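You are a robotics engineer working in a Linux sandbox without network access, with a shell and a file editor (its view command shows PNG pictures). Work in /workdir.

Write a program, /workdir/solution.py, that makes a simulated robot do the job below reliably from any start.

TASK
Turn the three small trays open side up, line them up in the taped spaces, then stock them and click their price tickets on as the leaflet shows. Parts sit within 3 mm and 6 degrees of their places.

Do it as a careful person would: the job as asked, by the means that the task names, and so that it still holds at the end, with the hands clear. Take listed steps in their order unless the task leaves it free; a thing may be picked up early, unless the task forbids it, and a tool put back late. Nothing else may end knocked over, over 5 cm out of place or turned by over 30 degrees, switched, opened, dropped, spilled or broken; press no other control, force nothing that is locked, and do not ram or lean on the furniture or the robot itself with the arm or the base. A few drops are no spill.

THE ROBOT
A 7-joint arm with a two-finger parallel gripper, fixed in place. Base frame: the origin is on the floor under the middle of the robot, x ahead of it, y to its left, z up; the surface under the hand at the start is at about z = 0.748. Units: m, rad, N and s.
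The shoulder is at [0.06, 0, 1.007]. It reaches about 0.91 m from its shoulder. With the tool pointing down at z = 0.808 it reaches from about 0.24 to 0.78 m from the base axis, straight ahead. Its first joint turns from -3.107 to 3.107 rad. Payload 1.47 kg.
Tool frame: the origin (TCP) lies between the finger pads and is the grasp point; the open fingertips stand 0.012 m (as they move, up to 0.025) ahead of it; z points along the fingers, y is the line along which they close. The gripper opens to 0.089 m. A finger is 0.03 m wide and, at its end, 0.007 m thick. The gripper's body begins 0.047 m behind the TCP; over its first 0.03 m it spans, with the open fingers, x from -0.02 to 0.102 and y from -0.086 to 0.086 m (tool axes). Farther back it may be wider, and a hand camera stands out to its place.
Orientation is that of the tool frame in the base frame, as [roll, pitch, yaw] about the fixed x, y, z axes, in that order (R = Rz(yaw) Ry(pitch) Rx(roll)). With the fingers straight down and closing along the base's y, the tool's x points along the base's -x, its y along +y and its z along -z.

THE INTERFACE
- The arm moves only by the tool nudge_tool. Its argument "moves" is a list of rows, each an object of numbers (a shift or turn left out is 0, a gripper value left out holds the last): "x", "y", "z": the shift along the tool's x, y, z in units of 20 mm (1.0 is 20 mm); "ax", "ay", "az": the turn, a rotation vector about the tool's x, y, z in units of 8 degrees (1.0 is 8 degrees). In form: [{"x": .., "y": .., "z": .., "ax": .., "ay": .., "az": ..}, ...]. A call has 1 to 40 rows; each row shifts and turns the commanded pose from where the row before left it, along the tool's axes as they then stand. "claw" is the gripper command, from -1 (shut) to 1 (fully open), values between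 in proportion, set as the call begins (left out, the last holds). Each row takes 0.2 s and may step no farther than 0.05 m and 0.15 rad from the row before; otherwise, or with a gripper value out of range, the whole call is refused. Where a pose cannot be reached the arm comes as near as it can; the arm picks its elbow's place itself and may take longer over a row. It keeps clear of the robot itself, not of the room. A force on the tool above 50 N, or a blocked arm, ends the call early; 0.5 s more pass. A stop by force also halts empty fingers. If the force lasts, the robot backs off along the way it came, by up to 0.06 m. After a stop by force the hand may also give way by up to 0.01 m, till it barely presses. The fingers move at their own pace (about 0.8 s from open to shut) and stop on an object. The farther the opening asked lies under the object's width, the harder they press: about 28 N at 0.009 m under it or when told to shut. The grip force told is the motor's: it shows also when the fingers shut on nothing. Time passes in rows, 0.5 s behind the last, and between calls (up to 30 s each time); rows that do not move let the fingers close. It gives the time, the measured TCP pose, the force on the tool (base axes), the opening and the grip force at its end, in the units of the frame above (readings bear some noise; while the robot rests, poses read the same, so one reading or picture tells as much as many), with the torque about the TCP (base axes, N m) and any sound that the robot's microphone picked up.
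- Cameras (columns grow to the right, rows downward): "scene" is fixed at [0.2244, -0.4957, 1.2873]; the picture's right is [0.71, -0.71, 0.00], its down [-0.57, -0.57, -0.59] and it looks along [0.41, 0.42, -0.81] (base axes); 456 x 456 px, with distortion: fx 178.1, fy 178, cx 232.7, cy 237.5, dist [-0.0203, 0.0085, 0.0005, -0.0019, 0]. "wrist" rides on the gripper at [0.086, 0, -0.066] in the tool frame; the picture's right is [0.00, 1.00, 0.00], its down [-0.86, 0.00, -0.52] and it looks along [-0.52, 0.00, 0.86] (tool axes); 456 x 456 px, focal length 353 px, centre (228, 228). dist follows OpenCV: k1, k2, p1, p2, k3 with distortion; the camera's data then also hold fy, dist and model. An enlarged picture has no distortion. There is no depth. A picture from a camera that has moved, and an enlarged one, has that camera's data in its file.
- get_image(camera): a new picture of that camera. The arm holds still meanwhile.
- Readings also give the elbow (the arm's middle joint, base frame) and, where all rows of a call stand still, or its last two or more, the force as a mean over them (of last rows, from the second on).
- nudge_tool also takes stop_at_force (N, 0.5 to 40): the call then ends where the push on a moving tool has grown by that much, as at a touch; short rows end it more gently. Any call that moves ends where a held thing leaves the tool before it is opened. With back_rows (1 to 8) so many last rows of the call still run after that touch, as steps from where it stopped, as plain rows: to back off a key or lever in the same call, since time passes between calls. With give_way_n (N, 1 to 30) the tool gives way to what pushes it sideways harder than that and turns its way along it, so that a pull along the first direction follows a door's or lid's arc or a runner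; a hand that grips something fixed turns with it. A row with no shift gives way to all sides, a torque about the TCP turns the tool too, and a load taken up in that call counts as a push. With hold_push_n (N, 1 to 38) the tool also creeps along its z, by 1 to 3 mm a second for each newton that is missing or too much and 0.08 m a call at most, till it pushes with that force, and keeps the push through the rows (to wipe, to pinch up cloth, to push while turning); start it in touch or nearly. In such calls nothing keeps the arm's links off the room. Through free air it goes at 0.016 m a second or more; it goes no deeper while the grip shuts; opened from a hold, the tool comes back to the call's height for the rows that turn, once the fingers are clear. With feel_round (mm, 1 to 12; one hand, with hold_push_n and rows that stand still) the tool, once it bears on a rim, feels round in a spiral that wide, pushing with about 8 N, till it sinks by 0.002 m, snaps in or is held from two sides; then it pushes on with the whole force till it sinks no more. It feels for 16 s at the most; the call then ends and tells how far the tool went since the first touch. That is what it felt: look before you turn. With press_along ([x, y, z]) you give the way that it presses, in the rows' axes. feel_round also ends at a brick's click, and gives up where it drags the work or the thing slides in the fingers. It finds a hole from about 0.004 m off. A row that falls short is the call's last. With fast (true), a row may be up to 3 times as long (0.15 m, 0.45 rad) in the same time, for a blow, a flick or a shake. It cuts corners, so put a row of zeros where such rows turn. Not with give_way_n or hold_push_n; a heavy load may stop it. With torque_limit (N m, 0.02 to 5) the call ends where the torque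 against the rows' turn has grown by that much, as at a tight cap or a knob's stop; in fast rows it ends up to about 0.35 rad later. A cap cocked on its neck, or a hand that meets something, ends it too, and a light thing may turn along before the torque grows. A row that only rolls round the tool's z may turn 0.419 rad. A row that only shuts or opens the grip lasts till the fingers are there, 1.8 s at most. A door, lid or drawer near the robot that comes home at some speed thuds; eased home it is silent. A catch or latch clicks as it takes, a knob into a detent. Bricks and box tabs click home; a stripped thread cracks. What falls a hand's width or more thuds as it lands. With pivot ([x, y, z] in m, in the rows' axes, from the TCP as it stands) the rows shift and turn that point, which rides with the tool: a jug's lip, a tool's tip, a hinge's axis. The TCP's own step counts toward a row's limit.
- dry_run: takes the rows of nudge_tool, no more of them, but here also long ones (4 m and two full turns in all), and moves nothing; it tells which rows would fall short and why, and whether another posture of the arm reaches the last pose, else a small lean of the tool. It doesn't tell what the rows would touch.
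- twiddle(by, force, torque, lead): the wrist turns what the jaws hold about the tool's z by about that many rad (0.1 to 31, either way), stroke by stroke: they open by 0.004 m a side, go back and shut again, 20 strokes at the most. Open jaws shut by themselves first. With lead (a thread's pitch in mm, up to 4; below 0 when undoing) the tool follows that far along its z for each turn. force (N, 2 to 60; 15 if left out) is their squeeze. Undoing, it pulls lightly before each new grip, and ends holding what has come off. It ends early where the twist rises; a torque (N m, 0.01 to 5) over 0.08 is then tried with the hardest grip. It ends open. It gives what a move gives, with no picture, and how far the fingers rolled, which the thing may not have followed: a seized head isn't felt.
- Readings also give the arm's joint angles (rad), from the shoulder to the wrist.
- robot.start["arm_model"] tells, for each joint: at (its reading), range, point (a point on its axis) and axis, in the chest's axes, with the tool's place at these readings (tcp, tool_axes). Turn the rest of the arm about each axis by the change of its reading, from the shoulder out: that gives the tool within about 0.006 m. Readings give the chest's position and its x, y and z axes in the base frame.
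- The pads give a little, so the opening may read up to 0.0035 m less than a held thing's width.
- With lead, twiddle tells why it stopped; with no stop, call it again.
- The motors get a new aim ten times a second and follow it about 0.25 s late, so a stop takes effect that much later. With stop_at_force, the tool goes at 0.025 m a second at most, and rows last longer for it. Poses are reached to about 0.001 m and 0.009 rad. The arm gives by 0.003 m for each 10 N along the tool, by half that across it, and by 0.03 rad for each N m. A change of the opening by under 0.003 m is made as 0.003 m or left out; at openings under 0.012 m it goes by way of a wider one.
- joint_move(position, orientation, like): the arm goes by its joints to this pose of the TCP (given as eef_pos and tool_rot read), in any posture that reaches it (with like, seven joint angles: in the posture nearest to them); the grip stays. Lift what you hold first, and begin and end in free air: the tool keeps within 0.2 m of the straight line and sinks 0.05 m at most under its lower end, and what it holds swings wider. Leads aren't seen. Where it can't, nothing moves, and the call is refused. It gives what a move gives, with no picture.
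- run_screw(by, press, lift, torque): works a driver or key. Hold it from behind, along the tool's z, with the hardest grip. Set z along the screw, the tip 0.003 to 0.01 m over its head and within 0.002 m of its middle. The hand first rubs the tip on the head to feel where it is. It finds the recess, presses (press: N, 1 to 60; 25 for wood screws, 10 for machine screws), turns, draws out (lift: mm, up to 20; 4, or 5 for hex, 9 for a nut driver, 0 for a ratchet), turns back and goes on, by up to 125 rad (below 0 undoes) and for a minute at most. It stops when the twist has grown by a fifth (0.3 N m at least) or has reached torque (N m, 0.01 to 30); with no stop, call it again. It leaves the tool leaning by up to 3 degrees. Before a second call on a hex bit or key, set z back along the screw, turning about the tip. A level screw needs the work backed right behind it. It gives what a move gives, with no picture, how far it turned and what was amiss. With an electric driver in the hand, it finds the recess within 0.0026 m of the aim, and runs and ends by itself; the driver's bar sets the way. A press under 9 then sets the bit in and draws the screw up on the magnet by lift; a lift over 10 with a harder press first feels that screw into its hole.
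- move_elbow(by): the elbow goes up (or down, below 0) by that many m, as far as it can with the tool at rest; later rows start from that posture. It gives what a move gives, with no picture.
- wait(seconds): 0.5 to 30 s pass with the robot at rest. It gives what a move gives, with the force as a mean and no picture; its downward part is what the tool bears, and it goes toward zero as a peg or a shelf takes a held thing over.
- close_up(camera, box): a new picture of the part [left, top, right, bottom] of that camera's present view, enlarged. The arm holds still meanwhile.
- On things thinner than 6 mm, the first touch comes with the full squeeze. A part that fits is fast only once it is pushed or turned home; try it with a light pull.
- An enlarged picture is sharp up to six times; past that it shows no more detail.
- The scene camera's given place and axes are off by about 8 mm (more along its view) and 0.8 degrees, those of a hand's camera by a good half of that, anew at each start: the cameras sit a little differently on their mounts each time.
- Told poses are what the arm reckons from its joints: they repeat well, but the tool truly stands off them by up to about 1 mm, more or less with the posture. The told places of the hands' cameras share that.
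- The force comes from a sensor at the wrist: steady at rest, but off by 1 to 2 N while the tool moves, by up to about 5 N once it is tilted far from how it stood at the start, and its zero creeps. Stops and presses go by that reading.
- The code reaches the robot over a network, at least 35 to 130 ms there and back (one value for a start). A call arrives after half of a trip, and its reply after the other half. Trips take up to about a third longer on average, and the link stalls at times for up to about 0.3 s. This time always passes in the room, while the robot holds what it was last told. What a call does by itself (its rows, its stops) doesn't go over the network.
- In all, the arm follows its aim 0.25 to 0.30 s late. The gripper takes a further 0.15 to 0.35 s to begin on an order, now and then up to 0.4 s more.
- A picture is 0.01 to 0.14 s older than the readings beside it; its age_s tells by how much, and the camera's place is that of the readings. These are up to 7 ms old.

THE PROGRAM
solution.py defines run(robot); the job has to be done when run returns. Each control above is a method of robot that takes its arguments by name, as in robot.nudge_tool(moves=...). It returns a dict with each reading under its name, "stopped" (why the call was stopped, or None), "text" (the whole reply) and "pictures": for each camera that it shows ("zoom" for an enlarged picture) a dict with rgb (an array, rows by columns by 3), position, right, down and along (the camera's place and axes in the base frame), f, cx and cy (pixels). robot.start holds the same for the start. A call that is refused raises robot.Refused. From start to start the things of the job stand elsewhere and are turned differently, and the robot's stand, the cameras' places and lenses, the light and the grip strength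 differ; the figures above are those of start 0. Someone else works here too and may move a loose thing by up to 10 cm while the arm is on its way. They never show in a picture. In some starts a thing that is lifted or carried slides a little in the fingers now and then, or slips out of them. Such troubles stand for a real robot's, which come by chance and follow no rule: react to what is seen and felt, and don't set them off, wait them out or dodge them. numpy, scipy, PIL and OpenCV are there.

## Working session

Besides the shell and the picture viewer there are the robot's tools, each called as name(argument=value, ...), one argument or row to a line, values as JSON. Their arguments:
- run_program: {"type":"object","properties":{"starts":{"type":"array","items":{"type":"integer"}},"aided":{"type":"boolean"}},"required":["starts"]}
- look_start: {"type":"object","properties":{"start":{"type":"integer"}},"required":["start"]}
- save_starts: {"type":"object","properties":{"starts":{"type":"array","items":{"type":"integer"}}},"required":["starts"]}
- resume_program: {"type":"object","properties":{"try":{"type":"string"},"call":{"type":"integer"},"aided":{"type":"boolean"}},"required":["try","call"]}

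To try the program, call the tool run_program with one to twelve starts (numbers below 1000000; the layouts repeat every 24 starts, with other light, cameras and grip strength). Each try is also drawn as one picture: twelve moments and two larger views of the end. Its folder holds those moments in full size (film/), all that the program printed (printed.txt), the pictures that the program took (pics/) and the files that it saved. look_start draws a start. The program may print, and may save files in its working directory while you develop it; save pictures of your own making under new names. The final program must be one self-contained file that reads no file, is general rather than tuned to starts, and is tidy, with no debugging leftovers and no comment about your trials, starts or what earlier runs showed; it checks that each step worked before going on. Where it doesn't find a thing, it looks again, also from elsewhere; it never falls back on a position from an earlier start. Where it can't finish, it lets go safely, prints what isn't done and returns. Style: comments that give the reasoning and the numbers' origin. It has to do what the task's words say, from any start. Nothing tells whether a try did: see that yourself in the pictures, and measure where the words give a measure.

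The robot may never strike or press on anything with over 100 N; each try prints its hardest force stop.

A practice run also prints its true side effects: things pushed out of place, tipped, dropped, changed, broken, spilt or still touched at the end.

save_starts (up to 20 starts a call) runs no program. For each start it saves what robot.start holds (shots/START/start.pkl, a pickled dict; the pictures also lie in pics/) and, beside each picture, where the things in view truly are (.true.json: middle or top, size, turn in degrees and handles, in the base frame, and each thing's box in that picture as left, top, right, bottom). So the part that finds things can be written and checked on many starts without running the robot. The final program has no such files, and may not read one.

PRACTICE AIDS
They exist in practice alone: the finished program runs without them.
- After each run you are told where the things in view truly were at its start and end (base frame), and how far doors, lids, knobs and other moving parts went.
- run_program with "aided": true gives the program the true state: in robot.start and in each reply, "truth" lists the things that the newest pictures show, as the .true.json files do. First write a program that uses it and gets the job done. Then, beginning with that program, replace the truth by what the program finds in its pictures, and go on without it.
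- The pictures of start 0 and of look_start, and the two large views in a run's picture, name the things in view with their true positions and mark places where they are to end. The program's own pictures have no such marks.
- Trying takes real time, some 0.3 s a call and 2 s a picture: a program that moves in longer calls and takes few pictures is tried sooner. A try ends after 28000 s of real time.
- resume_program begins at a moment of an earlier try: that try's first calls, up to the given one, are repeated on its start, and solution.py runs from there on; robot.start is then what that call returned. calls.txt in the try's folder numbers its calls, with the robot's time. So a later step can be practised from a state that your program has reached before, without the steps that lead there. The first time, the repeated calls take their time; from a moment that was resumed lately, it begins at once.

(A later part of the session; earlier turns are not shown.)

run_program(
  starts=[1,3,6,7,8,9,10,11,12,16,18,19],
)

```text
start 1: the program ran to its end; ended at 2923 s after 2120 calls; force stops 0; side effects: none; picture: runs/051_start1/film.png
truly, at the start (base frame, m): 
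truly, at the end (base frame, m): small basket tray middle [0.4, 0.233, 0.786], turned -90.0 degrees; small basket tray middle [0.4, -0.005, 0.786], turned -90.0 degrees; small basket tray middle [0.4, -0.242, 0.786], turned -90.0 degrees; dish bar pack middle [0.4, 0.175, 0.779], turned 0.0 degrees; dish bar pack middle [0.4, 0.233, 0.779], turned 0.0 degrees; dish bar pack middle [0.4, 0.291, 0.779], turned -180.0 degrees; scrub pad pack middle [0.4, -0.005, 0.786], turned 0.0 degrees; scrub pad pack middle [0.4, -0.063, 0.786], turned 0.0 degrees; scrub pad pack middle [0.399, 0.053, 0.786], turned -180.0 degrees; laundry bar pack middle [0.399, -0.301, 0.782], turned -180.0 degrees; laundry bar pack middle [0.4, -0.185, 0.782], turned -180.0 degrees; laundry bar pack middle [0.4, -0.243, 0.782], turned 0.0 degrees; price ticket middle [0.275, 0.233, 0.781], turned -90.0 degrees; price ticket middle [0.275, -0.005, 0.781], turned -90.0 degrees; price ticket middle [0.386, -0.202, 0.829], turned -67.0 degrees
Trying to line up the tray for the blue cartons: the fingers met something at the tray's wall.
Trying to stock the green cartons: stopped in row 5: the held thing left the tool; the commanded pose is now the measured one.
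Trying to stock the green cartons: stopped in row 5: the held thing left the tool; the commanded pose is now the measured one.
Trying to stock the yellow cartons: injected drop.
Trying to stock the yellow cartons: injected drop.
Trying to stock the yellow cartons: injected drop.
Trying to stock the yellow cartons: no clear way there.
Trying to stock the yellow cartons: no clear way there.
Trying to click the blue ticket on: the blue ticket has slid in the fingers.
Trying to click the blue ticket on: injected drop.
Trying to click the blue ticket on: the blue ticket isn't to be found.
Trying to click the blue ticket on: the blue ticket isn't to be found.
Trying to click the blue ticket on: the blue ticket isn't to be found.
Trying to click the blue ticket on: the blue ticket isn't to be found.
Trying to click the blue ticket on: the blue ticket isn't to be found.
Trying to click the blue ticket on: the blue ticket isn't to be found.
Trying to click the blue ticket on: the blue ticket isn't to be found.
Trying to click the blue ticket on: the blue ticket isn't to be found.
Not done: click the blue ticket on; check the green cartons and their tray; check the yellow cartons and their tray; check the blue cartons and their tray.

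start 3: the program ran to its end; ended at 381 s after 227 calls; force stops 0; side effects: row tray is still touched; picture: runs/051_start3/film.png
truly, at the start (base frame, m): 
truly, at the end (base frame, m): small basket tray middle [0.236, 0.199, 0.763], turned -90.0 degrees; small basket tray middle [0.448, -0.053, 0.786], turned -90.0 degrees; small basket tray middle [0.448, -0.293, 0.786], turned -90.0 degrees; dish bar pack middle [0.66, 0.12, 0.76], turned 1.0 degrees; dish bar pack middle [0.654, 0.045, 0.76], turned 6.0 degrees; dish bar pack middle [0.646, -0.022, 0.76], turned 0.0 degrees; scrub pad pack middle [0.633, -0.097, 0.767], turned 1.0 degrees; scrub pad pack middle [0.636, -0.18, 0.767], turned -9.0 degrees; scrub pad pack middle [0.653, -0.252, 0.767], turned 3.0 degrees; laundry bar pack middle [0.717, 0.314, 0.763], turned 50.0 degrees; laundry bar pack middle [0.609, 0.424, 0.763], turned -4.0 degrees; laundry bar pack middle [0.7, 0.201, 0.763], turned 179.0 degrees; price ticket middle [0.806, -0.338, 0.747], turned -169.0 degrees; price ticket middle [0.742, -0.465, 0.747], turned 103.0 degrees; price ticket middle [0.658, -0.356, 0.747], turned 140.0 degrees
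Trying to turn the tray for the green cartons: stopped in row 8: the held thing left the tool; the commanded pose is now the measured one.
Trying to turn the tray for the green cartons: the tray of the green space isn't to be seen.
Trying to line up the tray for the green cartons: the tray can't be reached.
Trying to line up the tray for the green cartons: the tray can't be reached.
Trying to line up the tray for the green cartons: the tray can't be reached.
Trying to line up the tray for the green cartons: the tray can't be reached.
Trying to line up the tray for the green cartons: the tray can't be reached.
Trying to line up the tray for the green cartons: the tray can't be reached.
Trying to line up the tray for the green cartons: the tray can't be reached.
Trying to line up the tray for the green cartons: the tray can't be reached.
Trying to line up the tray for the green cartons: the tray can't be reached.
Trying to line up the tray for the green cartons: the tray can't be reached.
Not done: line up the tray for the green cartons; line up the tray for the yellow cartons; line up the tray for the blue cartons; stock the green cartons; stock the yellow cartons; stock the blue cartons; click the green ticket on; click the yellow ticket on; click the blue ticket on; check the green cartons and their tray; check the yellow cartons and their tray; check the blue cartons and their tray.

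start 6: the program ran to its end; ended at 3004 s after 2059 calls; force stops 0; side effects: none; picture: runs/051_start6/film.png
truly, at the start (base frame, m): 
truly, at the end (base frame, m): small basket tray middle [0.399, 0.233, 0.786], turned -90.0 degrees; small basket tray middle [0.399, -0.006, 0.786], turned -89.0 degrees; small basket tray middle [0.401, -0.242, 0.786], turned -90.0 degrees; dish bar pack middle [0.4, 0.291, 0.779], turned 0.0 degrees; dish bar pack middle [0.401, 0.176, 0.779], turned -180.0 degrees; dish bar pack middle [0.399, 0.234, 0.779], turned 0.0 degrees; scrub pad pack middle [0.4, -0.005, 0.786], turned 0.0 degrees; scrub pad pack middle [0.4, 0.053, 0.786], turned 1.0 degrees; scrub pad pack middle [0.401, -0.062, 0.786], turned 0.0 degrees; laundry bar pack middle [0.401, -0.184, 0.782], turned 0.0 degrees; laundry bar pack middle [0.401, -0.242, 0.782], turned 0.0 degrees; laundry bar pack middle [0.401, -0.3, 0.782], turned -180.0 degrees; price ticket middle [0.275, 0.233, 0.781], turned -90.0 degrees; price ticket middle [0.429, -0.035, 0.821], turned -82.0 degrees; price ticket middle [0.625, -0.322, 0.747], turned 94.0 degrees; leaflet middle [0.785, 0.024, 0.873], turned -93.0 degrees
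Trying to stock the green cartons: the fingers met something at the green carton.
Trying to stock the green cartons: injected drop.
Trying to stock the blue cartons: injected drop.
Trying to stock the blue cartons: injected drop.
Trying to click the yellow ticket on: injected drop.
Trying to click the yellow ticket on: the yellow ticket has slipped.
While backing off: stopped in row 1: the held thing left the tool; the commanded pose is now the measured one.
Trying to click the yellow ticket on: the yellow ticket isn't to be found.
Trying to click the yellow ticket on: the yellow ticket isn't to be found.
Trying to click the yellow ticket on: the yellow ticket isn't to be found.
Trying to click the yellow ticket on: the yellow ticket isn't to be found.
Trying to click the yellow ticket on: the yellow ticket isn't to be found.
Trying to click the yellow ticket on: the yellow ticket isn't to be found.
Trying to click the yellow ticket on: the yellow ticket isn't where it was.
time is up

start 7: the program ran to its end; ended at 2222 s after 1526 calls; force stops 0; side effects: none; picture: runs/051_start7/film.png
truly, at the start (base frame, m): 
truly, at the end (base frame, m): small basket tray middle [0.45, 0.133, 0.786], turned -90.0 degrees; small basket tray middle [0.45, -0.104, 0.786], turned -90.0 degrees; small basket tray middle [0.45, -0.343, 0.786], turned -90.0 degrees; dish bar pack middle [0.451, 0.133, 0.779], turned 0.0 degrees; dish bar pack middle [0.45, 0.191, 0.779], turned 0.0 degrees; dish bar pack middle [0.45, 0.075, 0.779], turned -180.0 degrees; scrub pad pack middle [0.449, -0.105, 0.786], turned 0.0 degrees; scrub pad pack middle [0.45, -0.047, 0.786], turned 0.0 degrees; scrub pad pack middle [0.449, -0.163, 0.786], turned 0.0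 degrees; laundry bar pack middle [0.45, -0.401, 0.782], turned 180.0 degrees; laundry bar pack middle [0.45, -0.285, 0.782], turned -180.0 degrees; laundry bar pack middle [0.451, -0.342, 0.782], turned 0.0 degrees; price ticket middle [0.644, -0.405, 0.747], turned 174.0 degrees; price ticket middle [0.713, -0.475, 0.747], turned -168.0 degrees
Trying to stock the green cartons: stopped in row 5: the held thing left the tool; the commanded pose is now the measured one.
Trying to stock the green cartons: the fingers met something at the green carton.
Trying to stock the green cartons: injected drop.
Trying to stock the green cartons: injected drop.
Trying to stock the yellow cartons: injected drop.
Trying to stock the yellow cartons: the yellow carton met something over its place.
Trying to click the green ticket on: injected drop.
Trying to click the green ticket on: injected drop.
Trying to click the green ticket on: the green ticket isn't to be found.
Trying to click the green ticket on: the green ticket isn't to be found.
Trying to click the green ticket on: the green ticket isn't to be found.
Trying to click the green ticket on: the green ticket isn't to be found.
Trying to click the green ticket on: the green ticket isn't to be found.
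Trying to click the green ticket on: the green ticket isn't to be found.
Trying to click the green ticket on: the green ticket isn't to be found.
Trying to click the green ticket on: the green ticket isn't to be found.
Not done: click the green ticket on; click the yellow ticket on; click the blue ticket on; check the green cartons and their tray; check the yellow cartons and their tray; check the blue cartons and their tray.

start 8: the program ran to its end; ended at 1427 s after 962 calls; force stops 0; side effects: none; picture: runs/051_start8/film.png
truly, at the start (base frame, m): 
truly, at the end (base frame, m): small basket tray middle [0.4, 0.333, 0.786], turned -90.0 degrees; small basket tray middle [0.4, 0.095, 0.786], turned -90.0 degrees; small basket tray middle [0.4, -0.143, 0.786], turned -90.0 degrees; dish bar pack middle [0.401, 0.275, 0.779], turned 0.0 degrees; dish bar pack middle [0.401, 0.391, 0.779], turned 0.0 degrees; dish bar pack middle [0.401, 0.333, 0.779], turned 0.0 degrees; scrub pad pack middle [0.4, 0.037, 0.786], turned 0.0 degrees; scrub pad pack middle [0.401, 0.153, 0.786], turned 0.0 degrees; scrub pad pack middle [0.401, 0.095, 0.786], turned 0.0 degrees; laundry bar pack middle [0.399, -0.202, 0.782], turned 0.0 degrees; laundry bar pack middle [0.401, -0.085, 0.782], turned 0.0 degrees; laundry bar pack middle [0.401, -0.144, 0.782], turned 1.0 degrees; price ticket middle [0.275, 0.333, 0.781], turned -90.0 degrees; price ticket middle [0.275, 0.095, 0.781], turned -90.0 degrees; price ticket middle [0.275, -0.143, 0.781], turned -90.0 degrees
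Trying to stock the yellow cartons: injected drop.
Trying to stock the yellow cartons: injected drop.
Trying to stock the yellow cartons: injected drop.
Trying to click the green ticket on: injected drop.
All done.

start 9: the program ran to its end; ended at 1890 s after 1228 calls; force stops 0; side effects: none; picture: runs/051_start9/film.png
truly, at the start (base frame, m): 
truly, at the end (base frame, m): small basket tray middle [0.4, 0.133, 0.786], turned -90.0 degrees; small basket tray middle [0.4, -0.104, 0.786], turned -90.0 degrees; small basket tray middle [0.4, -0.343, 0.786], turned -90.0 degrees; dish bar pack middle [0.4, 0.192, 0.779], turned 0.0 degrees; dish bar pack middle [0.4, 0.134, 0.779], turned 0.0 degrees; dish bar pack middle [0.4, 0.076, 0.779], turned 0.0 degrees; scrub pad pack middle [0.401, -0.162, 0.786], turned 0.0 degrees; laundry bar pack middle [0.399, -0.4, 0.782], turned 0.0 degrees; laundry bar pack middle [0.4, -0.284, 0.782], turned -180.0 degrees; laundry bar pack middle [0.401, -0.343, 0.782], turned 0.0 degrees; price ticket middle [0.275, -0.343, 0.781], turned -90.0 degrees
Trying to stock the yellow cartons: injected drop.
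Trying to stock the yellow cartons: the tool hasn't got where it was sent.
Trying to stock the yellow cartons: injected drop.
Trying to stock the blue cartons: the fingers missed the blue carton.
Trying to click the blue ticket on: injected drop.
Trying to click the blue ticket on: injected drop.
All done.

start 10: the program ran to its end; ended at 3001 s after 1935 calls; force stops 0; side effects: none; picture: runs/051_start10/film.png
truly, at the start (base frame, m): 
truly, at the end (base frame, m): small basket tray middle [0.398, 0.185, 0.786], turned -91.0 degrees; small basket tray middle [0.397, -0.046, 0.786], turned -93.0 degrees; small basket tray middle [0.384, -0.277, 0.786], turned -90.0 degrees; dish bar pack middle [0.395, 0.186, 0.779], turned -1.0 degrees; dish bar pack middle [0.396, 0.244, 0.779], turned 0.0 degrees; dish bar pack middle [0.395, 0.128, 0.779], turned -1.0 degrees; scrub pad pack middle [0.4, 0.012, 0.786], turned -2.0 degrees; scrub pad pack middle [0.396, -0.104, 0.786], turned 178.0 degrees; scrub pad pack middle [0.57, -0.174, 0.767], turned 120.0 degrees; laundry bar pack middle [0.384, -0.334, 0.782], turned 0.0 degrees; laundry bar pack middle [0.384, -0.218, 0.782], turned 0.0 degrees; laundry bar pack middle [0.384, -0.276, 0.782], turned -180.0 degrees; price ticket middle [0.275, 0.183, 0.781], turned -90.0 degrees; price ticket middle [0.275, -0.055, 0.781], turned -90.0 degrees; price ticket middle [0.275, -0.293, 0.781], turned -90.0 degrees; leaflet middle [0.78, -0.014, 0.873], turned -93.0 degrees
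Trying to slide the tray for the blue cartons to where it is turned: the fingers found nothing to press on.
Trying to stock the blue cartons: injected drop.
Trying to stock the blue cartons: stopped in row 5: the held thing left the tool; the commanded pose is now the measured one.
Trying to stock the blue cartons: injected drop.
Trying to stock the blue cartons: injected drop.
Trying to click the green ticket on: the tool hasn't got where it was sent.
Trying to click the green ticket on: the tool hasn't got where it was sent.
Trying to click the green ticket on: injected drop.
Trying to click the yellow ticket on: stopped in row 20: the held thing left the tool; the commanded pose is now the measured one.
Trying to click the yellow ticket on: the yellow ticket met something over its place.
Trying to click the yellow ticket on: the yellow ticket isn't where it was.
Trying to click the yellow ticket on: injected drop.
Trying to click the yellow ticket on: the fingers met something at the yellow ticket.
Trying to click the yellow ticket on: the tool hasn't got where it was sent.
Trying to click the yellow ticket on: injected drop.
Trying to check the green cartons and their tray: the tray doesn't come to its space.
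Trying to check the green cartons and their tray: the tray doesn't come to its space.
Trying to check the green cartons and their tray: the tray doesn't come to its space.
Trying to check the green cartons and their tray: the tray doesn't come to its space.
time is up

start 11: the program ran to its end; ended at 1573 s after 1080 calls; force stops 0; side effects: none; picture: runs/051_start11/film.png
truly, at the start (base frame, m): 
truly, at the end (base frame, m): small basket tray middle [0.451, -0.005, 0.786], turned -90.0 degrees; small basket tray middle [0.452, -0.243, 0.786], turned -90.0 degrees; scrub pad pack middle [0.45, -0.005, 0.786], turned 0.0 degrees; scrub pad pack middle [0.45, 0.053, 0.786], turned 0.0 degrees; scrub pad pack middle [0.45, -0.063, 0.786], turned 0.0 degrees; laundry bar pack middle [0.452, -0.301, 0.782], turned -180.0 degrees; laundry bar pack middle [0.452, -0.185, 0.782], turned 180.0 degrees; laundry bar pack middle [0.451, -0.243, 0.782], turned 0.0 degrees; price ticket middle [0.325, 0.233, 0.781], turned -90.0 degrees; price ticket middle [0.325, -0.005, 0.781], turned -90.0 degrees; price ticket middle [0.325, -0.243, 0.781], turned -90.0 degrees; leaflet middle [0.823, -0.009, 0.873], turned -88.0 degrees
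Trying to stock the blue cartons: injected drop.
Trying to stock the blue cartons: the fingers met something at the blue carton.
Trying to stock the blue cartons: injected drop.
Trying to click the green ticket on: injected drop.
Trying to click the green ticket on: injected drop.
Trying to click the green ticket on: injected drop.
All done.

start 12: the program ran to its end; ended at 2492 s after 1605 calls; force stops 0; side effects: none; picture: runs/051_start12/film.png
truly, at the start (base frame, m): 
truly, at the end (base frame, m): small basket tray middle [0.449, 0.233, 0.786], turned -90.0 degrees; small basket tray middle [0.449, -0.005, 0.786], turned -90.0 degrees; small basket tray middle [0.449, -0.242, 0.786], turned -90.0 degrees; dish bar pack middle [0.448, 0.235, 0.779], turned 0.0 degrees; dish bar pack middle [0.449, 0.176, 0.779], turned -180.0 degrees; dish bar pack middle [0.449, 0.292, 0.779], turned 0.0 degrees; scrub pad pack middle [0.449, -0.003, 0.786], turned 0.0 degrees; scrub pad pack middle [0.45, -0.062, 0.786], turned -180.0 degrees; scrub pad pack middle [0.45, 0.054, 0.786], turned 0.0 degrees; laundry bar pack middle [0.449, -0.299, 0.782], turned 180.0 degrees; laundry bar pack middle [0.449, -0.183, 0.782], turned 0.0 degrees; laundry bar pack middle [0.45, -0.242, 0.782], turned 0.0 degrees; price ticket middle [0.325, -0.005, 0.781], turned -90.0 degrees; price ticket middle [0.325, -0.243, 0.781], turned -90.0 degrees
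Trying to stock the yellow cartons: the fingers met something at the yellow carton.
Trying to stock the blue cartons: injected drop.
Trying to stock the blue cartons: injected drop.
Trying to stock the blue cartons: injected drop.
Trying to click the green ticket on: injected drop.
Trying to click the green ticket on: injected drop.
Trying to click the green ticket on: injected drop.
All done.

start 16: the program ran to its end; ended at 1629 s after 1088 calls; force stops 0; side effects: none; picture: runs/051_start16/film.png
truly, at the start (base frame, m): 
truly, at the end (base frame, m): small basket tray middle [0.399, 0.434, 0.786], turned -90.0 degrees; small basket tray middle [0.401, 0.196, 0.786], turned -90.0 degrees; small basket tray middle [0.401, -0.043, 0.786], turned -90.0 degrees; dish bar pack middle [0.4, 0.375, 0.779], turned 0.0 degrees; dish bar pack middle [0.399, 0.491, 0.779], turned 0.0 degrees; dish bar pack middle [0.4, 0.434, 0.779], turned 0.0 degrees; scrub pad pack middle [0.4, 0.253, 0.786], turned 0.0 degrees; scrub pad pack middle [0.4, 0.137, 0.786], turned 180.0 degrees; scrub pad pack middle [0.401, 0.195, 0.786], turned -180.0 degrees; laundry bar pack middle [0.4, 0.015, 0.782], turned -180.0 degrees; laundry bar pack middle [0.402, -0.101, 0.782], turned 0.0 degrees; laundry bar pack middle [0.401, -0.044, 0.782], turned -180.0 degrees; price ticket middle [0.366, 0.363, 0.823], turned -82.0 degrees; price ticket middle [0.574, -0.165, 0.747], turned -110.0 degrees; price ticket middle [0.605, -0.327, 0.747], turned 100.0 degrees
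Trying to stock the blue cartons: the fingers missed the blue carton.
Trying to click the green ticket on: the green ticket has slipped.
Trying to click the green ticket on: stopped in row 18: the held thing left the tool; the commanded pose is now the measured one.
Trying to click the green ticket on: injected drop.
Trying to click the green ticket on: stopped in row 5: the held thing left the tool; the commanded pose is now the measured one.
Trying to click the green ticket on: stopped in row 5: the held thing left the tool; the commanded pose is now the measured one.
Trying to click the green ticket on: injected drop.
Trying to click the green ticket on: the green ticket isn't where it was.
Trying to click the green ticket on: the green ticket isn't to be found.
Trying to click the green ticket on: the green ticket isn't where it was.
Trying to click the green ticket on: the green ticket isn't to be found.
Not done: click the green ticket on; click the yellow ticket on; click the blue ticket on; check the green cartons and their tray; check the yellow cartons and their tray; check the blue cartons and their tray.

start 18: the program ran to its end; ended at 2841 s after 2003 calls; force stops 0; side effects: none; picture: runs/051_start18/film.png
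truly, at the start (base frame, m): 
truly, at the end (base frame, m): small basket tray middle [0.499, 0.183, 0.786], turned -90.0 degrees; small basket tray middle [0.5, -0.055, 0.786], turned -89.0 degrees; small basket tray middle [0.5, -0.293, 0.786], turned -90.0 degrees; dish bar pack middle [0.499, 0.125, 0.779], turned 0.0 degrees; scrub pad pack middle [0.499, -0.055, 0.786], turned 0.0 degrees; scrub pad pack middle [0.499, 0.002, 0.786], turned 0.0 degrees; scrub pad pack middle [0.501, -0.114, 0.786], turned 0.0 degrees; laundry bar pack middle [0.501, -0.351, 0.782], turned 0.0 degrees; laundry bar pack middle [0.5, -0.292, 0.782], turned -180.0 degrees; laundry bar pack middle [0.5, -0.235, 0.782], turned 0.0 degrees; price ticket middle [0.375, 0.183, 0.781], turned -90.0 degrees; price ticket middle [0.457, -0.074, 0.838], turned -68.0 degrees; price ticket middle [0.82, -0.405, 0.747], turned -83.0 degrees
Trying to stock the yellow cartons: injected drop.
Trying to stock the blue cartons: injected drop.
Trying to stock the blue cartons: stopped in row 5: the held thing left the tool; the commanded pose is now the measured one.
Trying to stock the blue cartons: injected drop.
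Trying to stock the blue cartons: stopped in row 7: the held thing left the tool; the commanded pose is now the measured one.
Trying to click the green ticket on: injected drop.
Trying to click the green ticket on: injected drop.
Trying to click the yellow ticket on: injected drop.
Trying to click the yellow ticket on: the yellow ticket isn't to be found.
Trying to click the yellow ticket on: the yellow ticket isn't to be found.
Trying to click the yellow ticket on: the yellow ticket isn't to be found.
Trying to click the yellow ticket on: the yellow ticket isn't to be found.
Trying to click the yellow ticket on: the yellow ticket isn't to be found.
Trying to click the yellow ticket on: the yellow ticket isn't where it was.
Trying to click the yellow ticket on: the yellow ticket isn't to be found.
Trying to click the yellow ticket on: the yellow ticket isn't where it was.
Trying to click the yellow ticket on: the yellow ticket isn't to be found.
Not done: click the yellow ticket on; click the blue ticket on; check the green cartons and their tray; check the yellow cartons and their tray; check the blue cartons and their tray.

start 19: the program ran to its end; ended at 1035 s after 708 calls; force stops 0; side effects: none; picture: runs/051_start19/film.png
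truly, at the start (base frame, m): 
truly, at the end (base frame, m): small basket tray middle [0.45, 0.134, 0.786], turned -90.0 degrees; small basket tray middle [0.45, -0.105, 0.786], turned -90.0 degrees; small basket tray middle [0.45, -0.343, 0.786], turned -90.0 degrees; dish bar pack middle [0.45, 0.075, 0.779], turned 0.0 degrees; dish bar pack middle [0.45, 0.133, 0.779], turned -180.0 degrees; dish bar pack middle [0.45, 0.19, 0.779], turned 180.0 degrees; scrub pad pack middle [0.449, -0.105, 0.786], turned 0.0 degrees; scrub pad pack middle [0.449, -0.048, 0.786], turned 0.0 degrees; scrub pad pack middle [0.449, -0.163, 0.786], turned -180.0 degrees; laundry bar pack middle [0.45, -0.286, 0.782], turned 0.0 degrees; laundry bar pack middle [0.45, -0.343, 0.782], turned 0.0 degrees; laundry bar pack middle [0.449, -0.402, 0.782], turned -180.0 degrees; price ticket middle [0.339, 0.404, 0.764], turned 90.0 degrees; price ticket middle [0.629, -0.597, 0.747], turned 79.0 degrees; price ticket middle [0.694, -0.521, 0.747], turned 104.0 degrees
Trying to stock the green cartons: injected drop.
Trying to stock the green cartons: injected drop.
Trying to stock the green cartons: injected drop.
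Trying to click the green ticket on: no clear way there.
Trying to click the green ticket on: no clear way there.
Trying to click the green ticket on: no clear way there.
Trying to click the green ticket on: no clear way there.
Trying to click the green ticket on: no clear way there.
Trying to click the green ticket on: no clear way there.
Trying to click the green ticket on: no clear way there.
Trying to click the green ticket on: no clear way there.
Trying to click the green ticket on: no clear way there.
Trying to click the green ticket on: no clear way there.
Not done: click the green ticket on; click the yellow ticket on; click the blue ticket on; check the green cartons and their tray; check the yellow cartons and their tray; check the blue cartons and their tray.
```

```bash
cd /workdir && cut -c1-200 runs/051_start3/log.txt | sed -n 1,60p; grep -n "" runs/051_start3/trace.txt | sed -n '55,100p' | cut -c1-190
```

```text
[0 t0 cpu0] STEP find the plate
[29 t40 cpu12] STEP look over the bench
[41 t64 cpu15] STEP slide the tray for the green cartons to where it is turned
[44 t68 cpu15] seen green down [ 3.4 41.4  0. ] -0.63 1.0 1 0.0
[49 t76 cpu15] pressed 2.88 [ 0.4  0.5 -0.2] [-1.2 -0.6  5. ]
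[50 t76 cpu15] pressed 4.32 [ 0.9  0.7 -0.2] [-2.3 -1.3  7.9]
[51 t78 cpu15] dragged [ 2.7  1.9 -0.1] [1.8 1.7 5.9]
[54 t81 cpu15] seen green down [-30.4  11.4   0. ] 0.35 1.0 1 0.0
[54 t81 cpu15] STEP slide the tray for the blue cartons to where it is turned
[57 t85 cpu15] seen blue down [-13.7 -44.2   0. ] -9.33 0.92 1 0.0
[61 t90 cpu15] pressed 2.88 [ 0.6 -0.5 -0.1] [-1.5  1.4  5.9]
[62 t91 cpu15] pressed 4.02 [ 0.6 -0.5 -0.1] [-0.9  1.3  7. ]
[63 t92 cpu15] dragged [ 2.  -1.7 -0.4] [ 1.2 -1.8  5.6]
[66 t95 cpu15] seen blue down [-30.2 -11.7   0. ] 0.79 0.98 1 0.0
[66 t95 cpu15] STEP slide the tray for the yellow cartons to where it is turned
[68 t98 cpu16] seen yellow down [15.7  6.3  0. ] 7.28 0.99 1 0.0
[73 t106 cpu16] pressed 2.88 [ 0.3 -0.   0.1] [-1.3  0.3  4.5]
[74 t106 cpu16] pressed 4.44 [ 0.8 -0.   0.1] [-1.7 -0.2  8.2]
[75 t108 cpu16] dragged [ 2.9 -0.2  0. ] [1.8 0.1 6.4]
[79 t114 cpu16] seen yellow down [-31.3   0.3   0. ] -1.97 0.97 1 0.0
[79 t114 cpu16] STEP turn the tray for the yellow cartons
[81 t115 cpu16] seen yellow down [-31.2   0.3   0. ] -1.96 0.97 1 0.0
[86 t127 cpu16] levered tool [394.6 -52.7 919.8] err [-0.  -0.2 -0.7] F [0.2 0.2 0. ] gap 88.9
[90 t134 cpu16] lifted tool [393.8 -52.2 936.1] err [0.4 0.3 0.3] F [ 0.2  0.1 -0.7] gap 2.7
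[91 t137 cpu16] above tool [372.4 -53.8 905.1] err [-0.4 -0.2  0. ] F [ 0.2  0.  -0.8] gap 2.7
[93 t142 cpu16] down tool [372.7 -53.9 802. ] err [-0.1 -0.3  0.9] F [ 0.3  0.1 -0.2] gap 2.7
[98 t148 cpu16] seen yellow up [-2.5  1.5  0. ] 0.09 1.0 1 0.0
[98 t148 cpu16] STEP turn the tray for the green cartons
[100 t150 cpu16] seen green down [-30.6  11.6   0. ] 0.34 1.0 1 0.0
[105 t163 cpu16] levered tool [395.1 195.8 920.4] err [-0.1  0.  -0.1] F [ 0.2  0.3 -0.3] gap 88.9
[109 t168 cpu16] STOPPED nudge_tool stopped in row 8: the held thing left the tool; the commanded pose is now the measured one
[109 t168 cpu16] PRINT Trying to turn the tray for the green cartons: stopped in row 8: the held thing left the tool; the commanded pose is now the measured one.
[113 t177 cpu16] STEP turn the tray for the green cartons
[123 t188 cpu26] seen green down [-224.7   18.3   11.9] 1.84 0.72 4 14.45
[134 t212 cpu36] PRINT Trying to turn the tray for the green cartons: the tray of the green space isn't to be seen.
[136 t225 cpu36] STEP turn the tray for the green cartons
[149 t243 cpu47] seen green up [-203.8   14.6  -22.2] -0.03 0.98 4 21.95
[151 t254 cpu47] seen green up [-203.1   15.   -22.2] -0.12 0.99 1 21.95
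[151 t254 cpu47] STEP turn the tray for the blue cartons
[156 t262 cpu47] seen blue down [-30.3 -11.3   0. ] 0.78 0.98 1 0.0
[161 t274 cpu47] levered tool [ 395.8 -302.8  920.7] err [0.1 0.4 0.2] F [ 0.1  0.2 -0.1] gap 88.9
[165 t280 cpu47] lifted tool [ 393.9 -303.1  935.8] err [-0.5  0.1  0. ] F [-0.1  0.2 -0.9] gap 2.7
[166 t284 cpu47] above tool [ 371.9 -291.2  905.2] err [-1.   0.4  0.1] F [ 0.1  0.1 -1. ] gap 2.7
[168 t289 cpu47] down tool [ 371.7 -291.8  801.7] err [-1.2 -0.2  0.6] F [-0.1  0.  -0.4] gap 2.7
[173 t296 cpu47] seen blue up [-2.6 -0.8  0. ] 0.39 1.0 1 0.0
[173 t296 cpu47] STEP line up the tray for the green cartons
[176 t300 cpu47] seen green up [-203.7   13.7  -22.2] -0.11 1.0 1 21.95
[176 t300 cpu47] PRINT Trying to line up the tray for the green cartons: the tray can't be reached.
[178 t304 cpu47] STEP line up the tray for the green cartons
[180 t305 cpu48] seen green up [-203.5   14.3  -22.2] -0.12 1.0 1 21.95
[180 t305 cpu48] PRINT Trying to line up the tray for the green cartons: the tray can't be reached.
[182 t309 cpu48] STEP line up the tray for the green cartons
[184 t311 cpu48] seen green up [-203.8   14.   -22.2] -0.11 1.0 1 21.95
[184 t311 cpu48] PRINT Trying to line up the tray for the green cartons: the tray can't be reached.
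[186 t315 cpu48] STEP line up the tray for the green cartons
[188 t316 cpu48] seen green up [-203.5   14.6  -22.2] -0.07 1.0 1 21.95
[188 t316 cpu49] PRINT Trying to line up the tray for the green cartons: the tray can't be reached.
[190 t320 cpu49] STEP line up the tray for the green cartons
[196 t330 cpu49] seen green up [-203.2   15.   -22.2] -0.1 0.99 1 21.95
[196 t330 cpu49] PRINT Trying to line up the tray for the green cartons: the tray can't be reached.
55:76 t110.0 nudge [418.3 -54.  898.2] F[0.2 0.1 0.2] gap 88.9 0.1 q[-0.2 -0.3  0.   2.5  0.   0.9 -0.1] 3 
56:77 t111.9 joint [412.8 -30.6 934. ] F[ 0.3 -0.1  0.1] gap 88.9 0.1 q[-0.  -0.4  0.1  2.5 -0.3  1.   0.8] 0 
57:78 t113.7 joint [416.  -15.9 984.5] F[0. 0. 0.] gap 88.9 0.1 q[ 0.1 -0.5  0.1  2.5 -0.6  1.1  1.7] 0 
58:80 t114.7 joint [415.9 -16.  984.2] F[0. 0. 0.] gap 88.9 0.1 q[ 0.1 -0.5  0.1  2.5 -0.6  1.1  1.7] 0 
59:82 t116.7 joint [473.7 -55.1 876.6] F[-0.1  0.   0.2] gap 88.9 0.1 q[-0.1  0.4  0.   1.8 -0.   1.5  1.5] 0 
60:83 t118.1 nudge [478.1 -55.7 812.1] F[-0.1  0.   0.2] gap 88.9 0.1 q[-0.1  0.6  0.   1.7 -0.   1.5  1.5] 4 
61:84 t119.7 nudge [478.3 -55.8 800.2] F[0.2 0.1 0.1] gap 88.9 0.1 q[-0.1  0.6  0.   1.7 -0.   1.5  1.5] 5 
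62:85 t121.1 nudge [467.5 -55.2 800.5] F[0.4 0.2 0. ] gap 88.9 0.0 q[-0.1  0.6  0.   1.7 -0.   1.5  1.5] 4 
63:86 t127.3 nudge [394.6 -52.7 919.8] F[0.2 0.2 0. ] gap 88.9 0.1 q[-0.1  0.5 -0.   1.7 -0.1  2.   1.5] 28 
64:87 t128.9 nudge [398.7 -52.7 912.4] F[0.  0.3 0. ] gap 62.0 0.1 q[-0.1  0.5 -0.   1.7 -0.1  2.   1.5] 2 
65:88 t129.9 nudge [398.7 -52.8 903.2] F[ 0.1 -0.1  0.1] gap 35.9 0.0 q[-0.1  0.5 -0.   1.7 -0.1  2.   1.5] 2 
66:89 t131.3 nudge [396.9 -53.  905.8] F[-2.8  0.3  9. ] gap 32.0 26.4 q[-0.1  0.6 -0.   1.6 -0.1  2.   1.5] 1 
67:90 t133.7 nudge [393.8 -52.2 936.1] F[ 0.2  0.1 -0.7] gap 2.7 24.8 q[-0.1  0.5 -0.   1.7 -0.1  2.1  1.5] 9 
68:91 t136.9 nudge [372.4 -53.8 905.1] F[ 0.2  0.  -0.8] gap 2.7 25.0 q[-0.1 -0.6 -0.1  2.8 -0.   0.8  1.4] 13 
69:92 t138.7 nudge [372.8 -54.  822.7] F[ 0.3  0.2 -1.2] gap 2.7 25.0 q[-0.1 -0.3 -0.1  2.9 -0.   0.4  1.4] 6 
70:93 t141.7 nudge [372.7 -53.9 802. ] F[ 0.3  0.1 -0.2] gap 2.7 25.3 q[-0.1 -0.2 -0.1  2.9  0.   0.3  1.4] 12 
71:94 t142.9 nudge [372.6 -54.  801.1] F[0.2 0.2 0. ] gap 16.0 0.0 q[-0.1 -0.2 -0.1  2.9  0.   0.3  1.4] 1 
72:95 t144.5 nudge [362.1 -53.6 870.9] F[-0.1  0.1 -0.3] gap 16.0 0.1 q[-0.1 -0.5 -0.1  2.9 -0.   0.7  1.4] 5 
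73:96 t146.3 nudge [362.5 -53.9 870.7] F[ 0.   0.1 -0.1] gap 88.9 0.0 q[-0.1 -0.5 -0.1  2.9 -0.   0.7  1.4] 1 
74:97 t147.8 joint [447.1 -16.4 985.2] F[0.2 0.1 0.1] gap 88.9 0.0 q[ 0.1 -0.4  0.1  2.4 -0.6  1.1  1.7] 0 
75:99 t149.6 joint [395.7 215.6 984.7] F[0.1 0.  0. ] gap 88.9 0.1 q[ 0.7 -0.4  0.1  2.4 -0.6  1.   1.6] 0 
76:101 t152.3 joint [473.3 196.7 876.5] F[0.1 0.2 0.2] gap 88.9 0.0 q[0.3 0.5 0.  1.7 0.2 1.5 1.9] 0 
77:102 t153.7 nudge [478.9 196.4 812.6] F[0.3 0.2 0.3] gap 88.9 0.0 q[0.3 0.7 0.  1.5 0.2 1.6 1.8] 4 
78:103 t155.3 nudge [478.5 196.7 800.3] F[0.1 0.2 0.1] gap 88.9 0.1 q[0.3 0.7 0.  1.5 0.2 1.5 1.8] 5 
79:104 t156.7 nudge [467.4 196.7 800.4] F[ 0.3 -0.1  0. ] gap 88.9 0.0 q[0.3 0.7 0.  1.6 0.2 1.5 1.8] 4 
80:105 t162.9 nudge [395.1 195.8 920.4] F[ 0.2  0.3 -0.3] gap 88.9 0.1 q[0.3 0.6 0.1 1.5 0.3 2.  1.9] 28 
81:106 t164.4 nudge [398.3 196.3 912.8] F[0.  0.3 0. ] gap 62.0 0.8 q[0.3 0.6 0.1 1.5 0.3 2.  1.9] 2 
82:107 t165.4 nudge [398.2 196.3 903.7] F[0.  0.1 0.2] gap 35.9 0.0 q[0.3 0.6 0.1 1.5 0.3 2.  1.9] 2 
83:108 t166.6 nudge [396.6 196.7 906.3] F[-2.7  0.3  7.8] gap 31.6 26.2 q[0.3 0.6 0.1 1.5 0.3 2.  1.9] 1 
84:109 t168.5 nudge [393.8 196.1 930.6] F[ 0.5  0.1 -0.7] gap 2.7 25.1 q[0.3 0.6 0.1 1.5 0.3 2.  1.9] 9 stopped in row 8: the held thing left the tool; the commande
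85:110 t169.6 wait [393.7 196.1 930.4] F[ 0.2  0.2 -1. ] gap 2.7 24.9 q[0.3 0.6 0.1 1.5 0.3 2.  1.9] 0 
86:111 t172.4 nudge [393.3 196.2 901.8] F[0.2 0.3 0.3] gap 2.7 25.0 q[0.3 0.6 0.1 1.5 0.3 2.  1.9] 40 stopped in row 11: the force on the tool changed by as much 
87:112 t174.0 nudge [393.3 196.2 902.1] F[0.  0.  1.2] gap 11.3 0.1 q[0.3 0.6 0.1 1.5 0.3 2.  1.9] 1 
88:113 t176.8 nudge [428.7 195.9 982.7] F[0.1 0.  0. ] gap 10.9 0.1 q[0.3 0.7 0.1 1.2 0.3 2.2 2. ] 11 
89:114 t178.4 nudge [428.6 196.  982.7] F[0. 0. 0.] gap 88.9 0.1 q[0.3 0.7 0.1 1.2 0.3 2.2 2. ] 1 
90:115 t180.3 joint [415.4 233.1 984.9] F[ 0.1 -0.1  0. ] gap 88.9 0.0 q[ 0.7  0.   0.2  2.  -0.5  1.4  2.2] 0 
91:117 t182.5 joint [ 384.   287.6 1020.3] F[ 0.1 -0.1 -0.1] gap 88.9 0.0 q[ 0.8 -0.1  0.3  2.  -0.7  1.4  1.7] 0 
92:119 t184.2 joint [ 337.9  208.4 1025.4] F[0.2 0.2 0.1] gap 88.9 0.0 q[ 0.8 -0.4  0.2  2.3 -0.5  1.4  2.4] 0 
93:121 t186.4 joint [ 380.   200.6 1011.6] F[-0.1  0.3  0.1] gap 88.9 0.1 q[ 0.6 -0.4  0.1  2.4 -0.2  1.1  1.3] 0 
94:122 t188.4 joint [ 449.4  163.1 1034.4] F[ 0.2  0.4 -0.1] gap 88.9 0.1 q[ 0.5 -0.4 -0.1  2.4  0.   0.9  0.2] 0 
95:124 t199.1 joint [324.  237.8 994.4] F[0.3 0.2 0. ] gap 88.9 0.0 q[ 0.8 -0.4  0.1  2.3 -0.1  1.2  1.4] 0 
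96:125 t201.4 joint [221.3 240.8 996.9] F[0.  0.  0.2] gap 88.9 0.1 q[ 1.1 -0.3  0.2  2.3 -0.3  1.6  2.5] 0 
97:127 t204.5 joint [ 212.7  260.4 1055.7] F[ 0.1 -0.2 -0.1] gap 88.9 0.1 q[ 1.2 -0.6  0.1  2.3 -0.3  1.5  1.4] 0 
98:128 t206.4 joint [ 198.5  267.1 1122.9] F[0.2 0.1 0. ] gap 88.9 0.1 q[ 1.2 -0.8  0.1  2.4 -0.2  1.3  0.4] 0 
99:130 t208.1 joint [ 184.2  193.5 1136.4] F[ 0.5  0.1 -0.1] gap 88.9 0.0 q[ 1.4 -1.2 -0.2  2.4 -0.2  1.5 -0.3] 0 
100:131 t210.1 joint [ 161.9  140.3 1118.1] F[0.4 0.1 0.1] gap 88.9 0.1 q[ 1.1 -1.4 -0.3  2.5  0.1  1.6 -1.4] 0 
```

View /workdir/runs/051_start3/film.png

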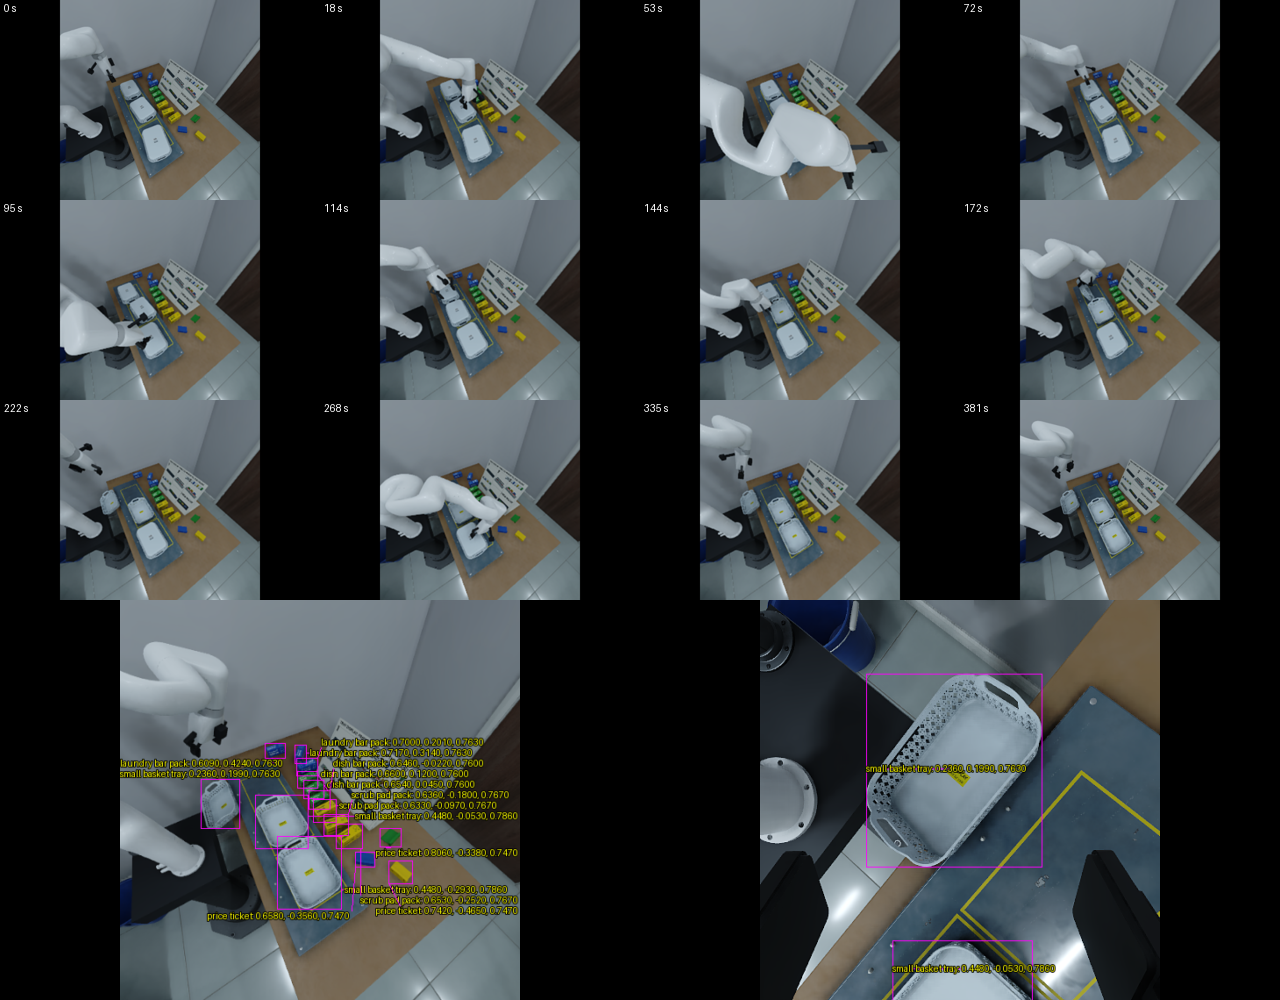

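```bash
cd /workdir && grep -n "" runs/051_start19/log.txt | tail -32 | cut -c1-260 | head -16; tail -32 runs/051_start19/trace.txt | head -14 | cut -c1-170; echo; grep -n -B12 "no clear way" runs/051_start1/log.txt | cut -c1-260 | head -50
```

```text
232:[642 t961 cpu37] PRINT Trying to click the green ticket on: no clear way there.
233:[644 t965 cpu37] STEP click the green ticket on
234:[652 t972 cpu37] examine green ticket [1.0, 0.29, 0.3] [-110.7  509.1  -16. ]
235:[652 t972 cpu37] examined green ticket up 1.0 [-110.9  509.2  -16. ] z [0. 0. 1.] x [1. 0. 0.]
236:[652 t972 cpu37] MOVE ticket green up -> up cost 6.06 grip 1.79 tilt 0.0 0.0 open 28.0 28.0 rooms 1.23 1.39 from [-110.9  509.2  -16. ] to [-125.  238.    0.]
237:[652 t972 cpu37] PRINT Trying to click the green ticket on: no clear way there.
238:[654 t976 cpu37] STEP click the green ticket on
239:[665 t987 cpu38] examine green ticket [0.99, 0.5, 0.39] [-111.2  509.3  -16. ]
240:[665 t987 cpu38] examined green ticket up 0.99 [-111.1  509.3  -16. ] z [0. 0. 1.] x [1. 0. 0.]
241:[665 t987 cpu38] MOVE ticket green up -> up cost 6.99 grip 2.2 tilt 0.0 0.0 open 28.0 28.0 rooms 1.23 1.39 from [-111.1  509.3  -16. ] to [-125.  238.    0.]
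242:[665 t987 cpu38] PRINT Trying to click the green ticket on: no clear way there.
243:[667 t991 cpu38] STEP click the green ticket on
244:[675 t999 cpu38] examine green ticket [1.0, 0.3, 0.31] [-110.8  509.2  -16. ]
245:[675 t999 cpu38] examined green ticket up 1.0 [-110.8  509.2  -16. ] z [0. 0. 1.] x [ 1. -0.  0.]
246:[675 t999 cpu38] MOVE ticket green up -> up cost 5.51 grip 2.35 tilt 0.0 0.0 open 28.0 28.0 rooms 1.24 1.39 from [-110.8  509.2  -16. ] to [-125.  238.    0.]
247:[675 t999 cpu39] PRINT Trying to click the green ticket on: no clear way there.
659 t981.4 joint [ 438.9  366.9 1026.8] F[-0.9  1.   1. ] gap 88.5 0.0 q[ 0.4  0.4  0.1  1.4  0.6  1.7 -1.6] 0 
660 t982.6 joint [457.6 393.1 878.2] F[-0.4  1.5  0.6] gap 88.5 0.1 q[ 0.4  0.9  0.1  1.2  0.6  1.7 -1.6] 0 
662 t983.7 joint [455.4 385.5 940.4] F[-0.4  1.4  1.4] gap 88.5 0.2 q[ 0.4  0.7  0.1  1.3  0.6  1.7 -1.6] 0 
663 t985.2 joint [363.3 401.5 917.8] F[-0.5  1.1  0.4] gap 88.5 0.0 q[ 0.6  0.2  0.2  1.9  0.4  1.1 -1.8] 0 
664 t986.7 joint [270.8 370.6 907. ] F[-0.3  0.   0.2] gap 88.5 0.1 q[ 0.9 -0.2  0.1  2.5  0.2  0.6 -2.1] 0 
666 t988.1 wait [271.2 370.9 907.1] F[-0.2 -0.1  0.2] gap 88.5 0.1 q[ 0.9 -0.2  0.1  2.5  0.2  0.6 -2.1] 0 
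667 t990.8 nudge [ 269.5  360.2 1006.5] F[-0.4  0.1  0. ] gap 88.5 0.1 q[ 0.9 -0.4  0.1  2.4  0.1  0.9 -2. ] 10 
668 t993.0 joint [363.1 373.5 918.7] F[-0.5  0.8  1. ] gap 88.5 0.0 q[ 0.7  0.1 -0.   2.1  0.7  1.  -2. ] 0 
670 t995.3 joint [339.2 364.3 918.5] F[-0.6 -0.2  0.4] gap 88.5 0.0 q[ 0.8 -0.2  0.1  2.5  0.8  0.5 -1.4] 0 
672 t996.8 joint [422.6 364.3 898.2] F[-0.8  0.6  0.9] gap 88.5 0.1 q[ 0.4  0.3  0.1  2.   0.8  1.1 -1.3] 0 
674 t998.6 joint [271.5 369.9 906.5] F[-0.4  0.   0. ] gap 88.5 0.1 q[ 0.9 -0.2  0.1  2.5  0.2  0.6 -2.1] 0 
676 t999.9 wait [271.7 370.1 907.3] F[-0.4 -0.1  0.4] gap 88.5 0.1 q[ 0.9 -0.2  0.1  2.5  0.2  0.6 -2.1] 0 
677 t1002.5 nudge [ 269.7  360.  1005.5] F[-0.5  0.3  0.2] gap 88.5 0.2 q[ 0.9 -0.4  0.1  2.4  0.2  0.9 -2.1] 10 
678 t1004.2 joint [338.8 364.4 918.8] F[-0.8  0.   0.7] gap 88.5 0.1 q[ 0.8 -0.2 -0.   2.5  0.8  0.5 -1.4] 0 

210-[659 t974 cpu50] tumbled [('c', 0.87), ('c', 0.79), ('c', 0.78), ('c', 0.71), ('c', 0.55)] [0.9, 0.82, 0.83]
211-[707 t1033 cpu52] examine blue carton [0.99] [267.1 306.6 -16. ]
212-[707 t1033 cpu52] barcode blue [ 0.   0.  -1.3]
213-[707 t1033 cpu52] examined blue carton up 0.99 [268.2 306.3 -16. ] z [0. 0. 1.] x [0.8 0.5 0. ]
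214-[714 t1041 cpu52] examine blue carton [0.96] [212.3 473.4 -16. ]
215-[714 t1041 cpu52] barcode blue [ 0.   0.  -1.3]
216-[714 t1041 cpu52] examined blue carton up 0.96 [214.5 474.3 -16. ] z [0. 0. 1.] x [0.7 0.7 0. ]
217-[721 t1050 cpu53] examine yellow carton [0.54] [-62. 478. -16.]
218-[727 t1058 cpu54] tumbled [('c', 0.97), ('c', 0.96), ('c', 0.94), ('c', 0.94), ('c', 0.93)] [0.99, 0.9, 0.91, 0.9, 0.99]
219-[733 t1066 cpu54] barcode yellow [ 0.  -0.9  3.5]
220-[733 t1066 cpu54] examined yellow carton askew 0.99 [-65.  458.5   3.9] z [ 0.2  1.  -0. ] x [ 1.  -0.2  0. ]
221-[733 t1066 cpu55] MOVE carton yellow askew -> askew cost 2.8 grip 1.72 tilt 30.28 60.0 open 79.0 79.0 rooms 0.26 0.2 from [-65.  458.5   3.9] to [-53.8 523.8  31.5]
222:[733 t1066 cpu56] PRINT Trying to stock the yellow cartons: no clear way there.
223-[735 t1072 cpu56] STEP stock the yellow cartons
224-[735 t1072 cpu56] MOVE carton yellow askew -> askew cost 2.78 grip 1.29 tilt 30.28 60.0 open 79.0 79.0 rooms 0.27 0.28 from [-65.  458.5   3.9] to [ -3.8 533.8  31.5]
225:[735 t1072 cpu57] PRINT Trying to stock the yellow cartons: no clear way there.
```

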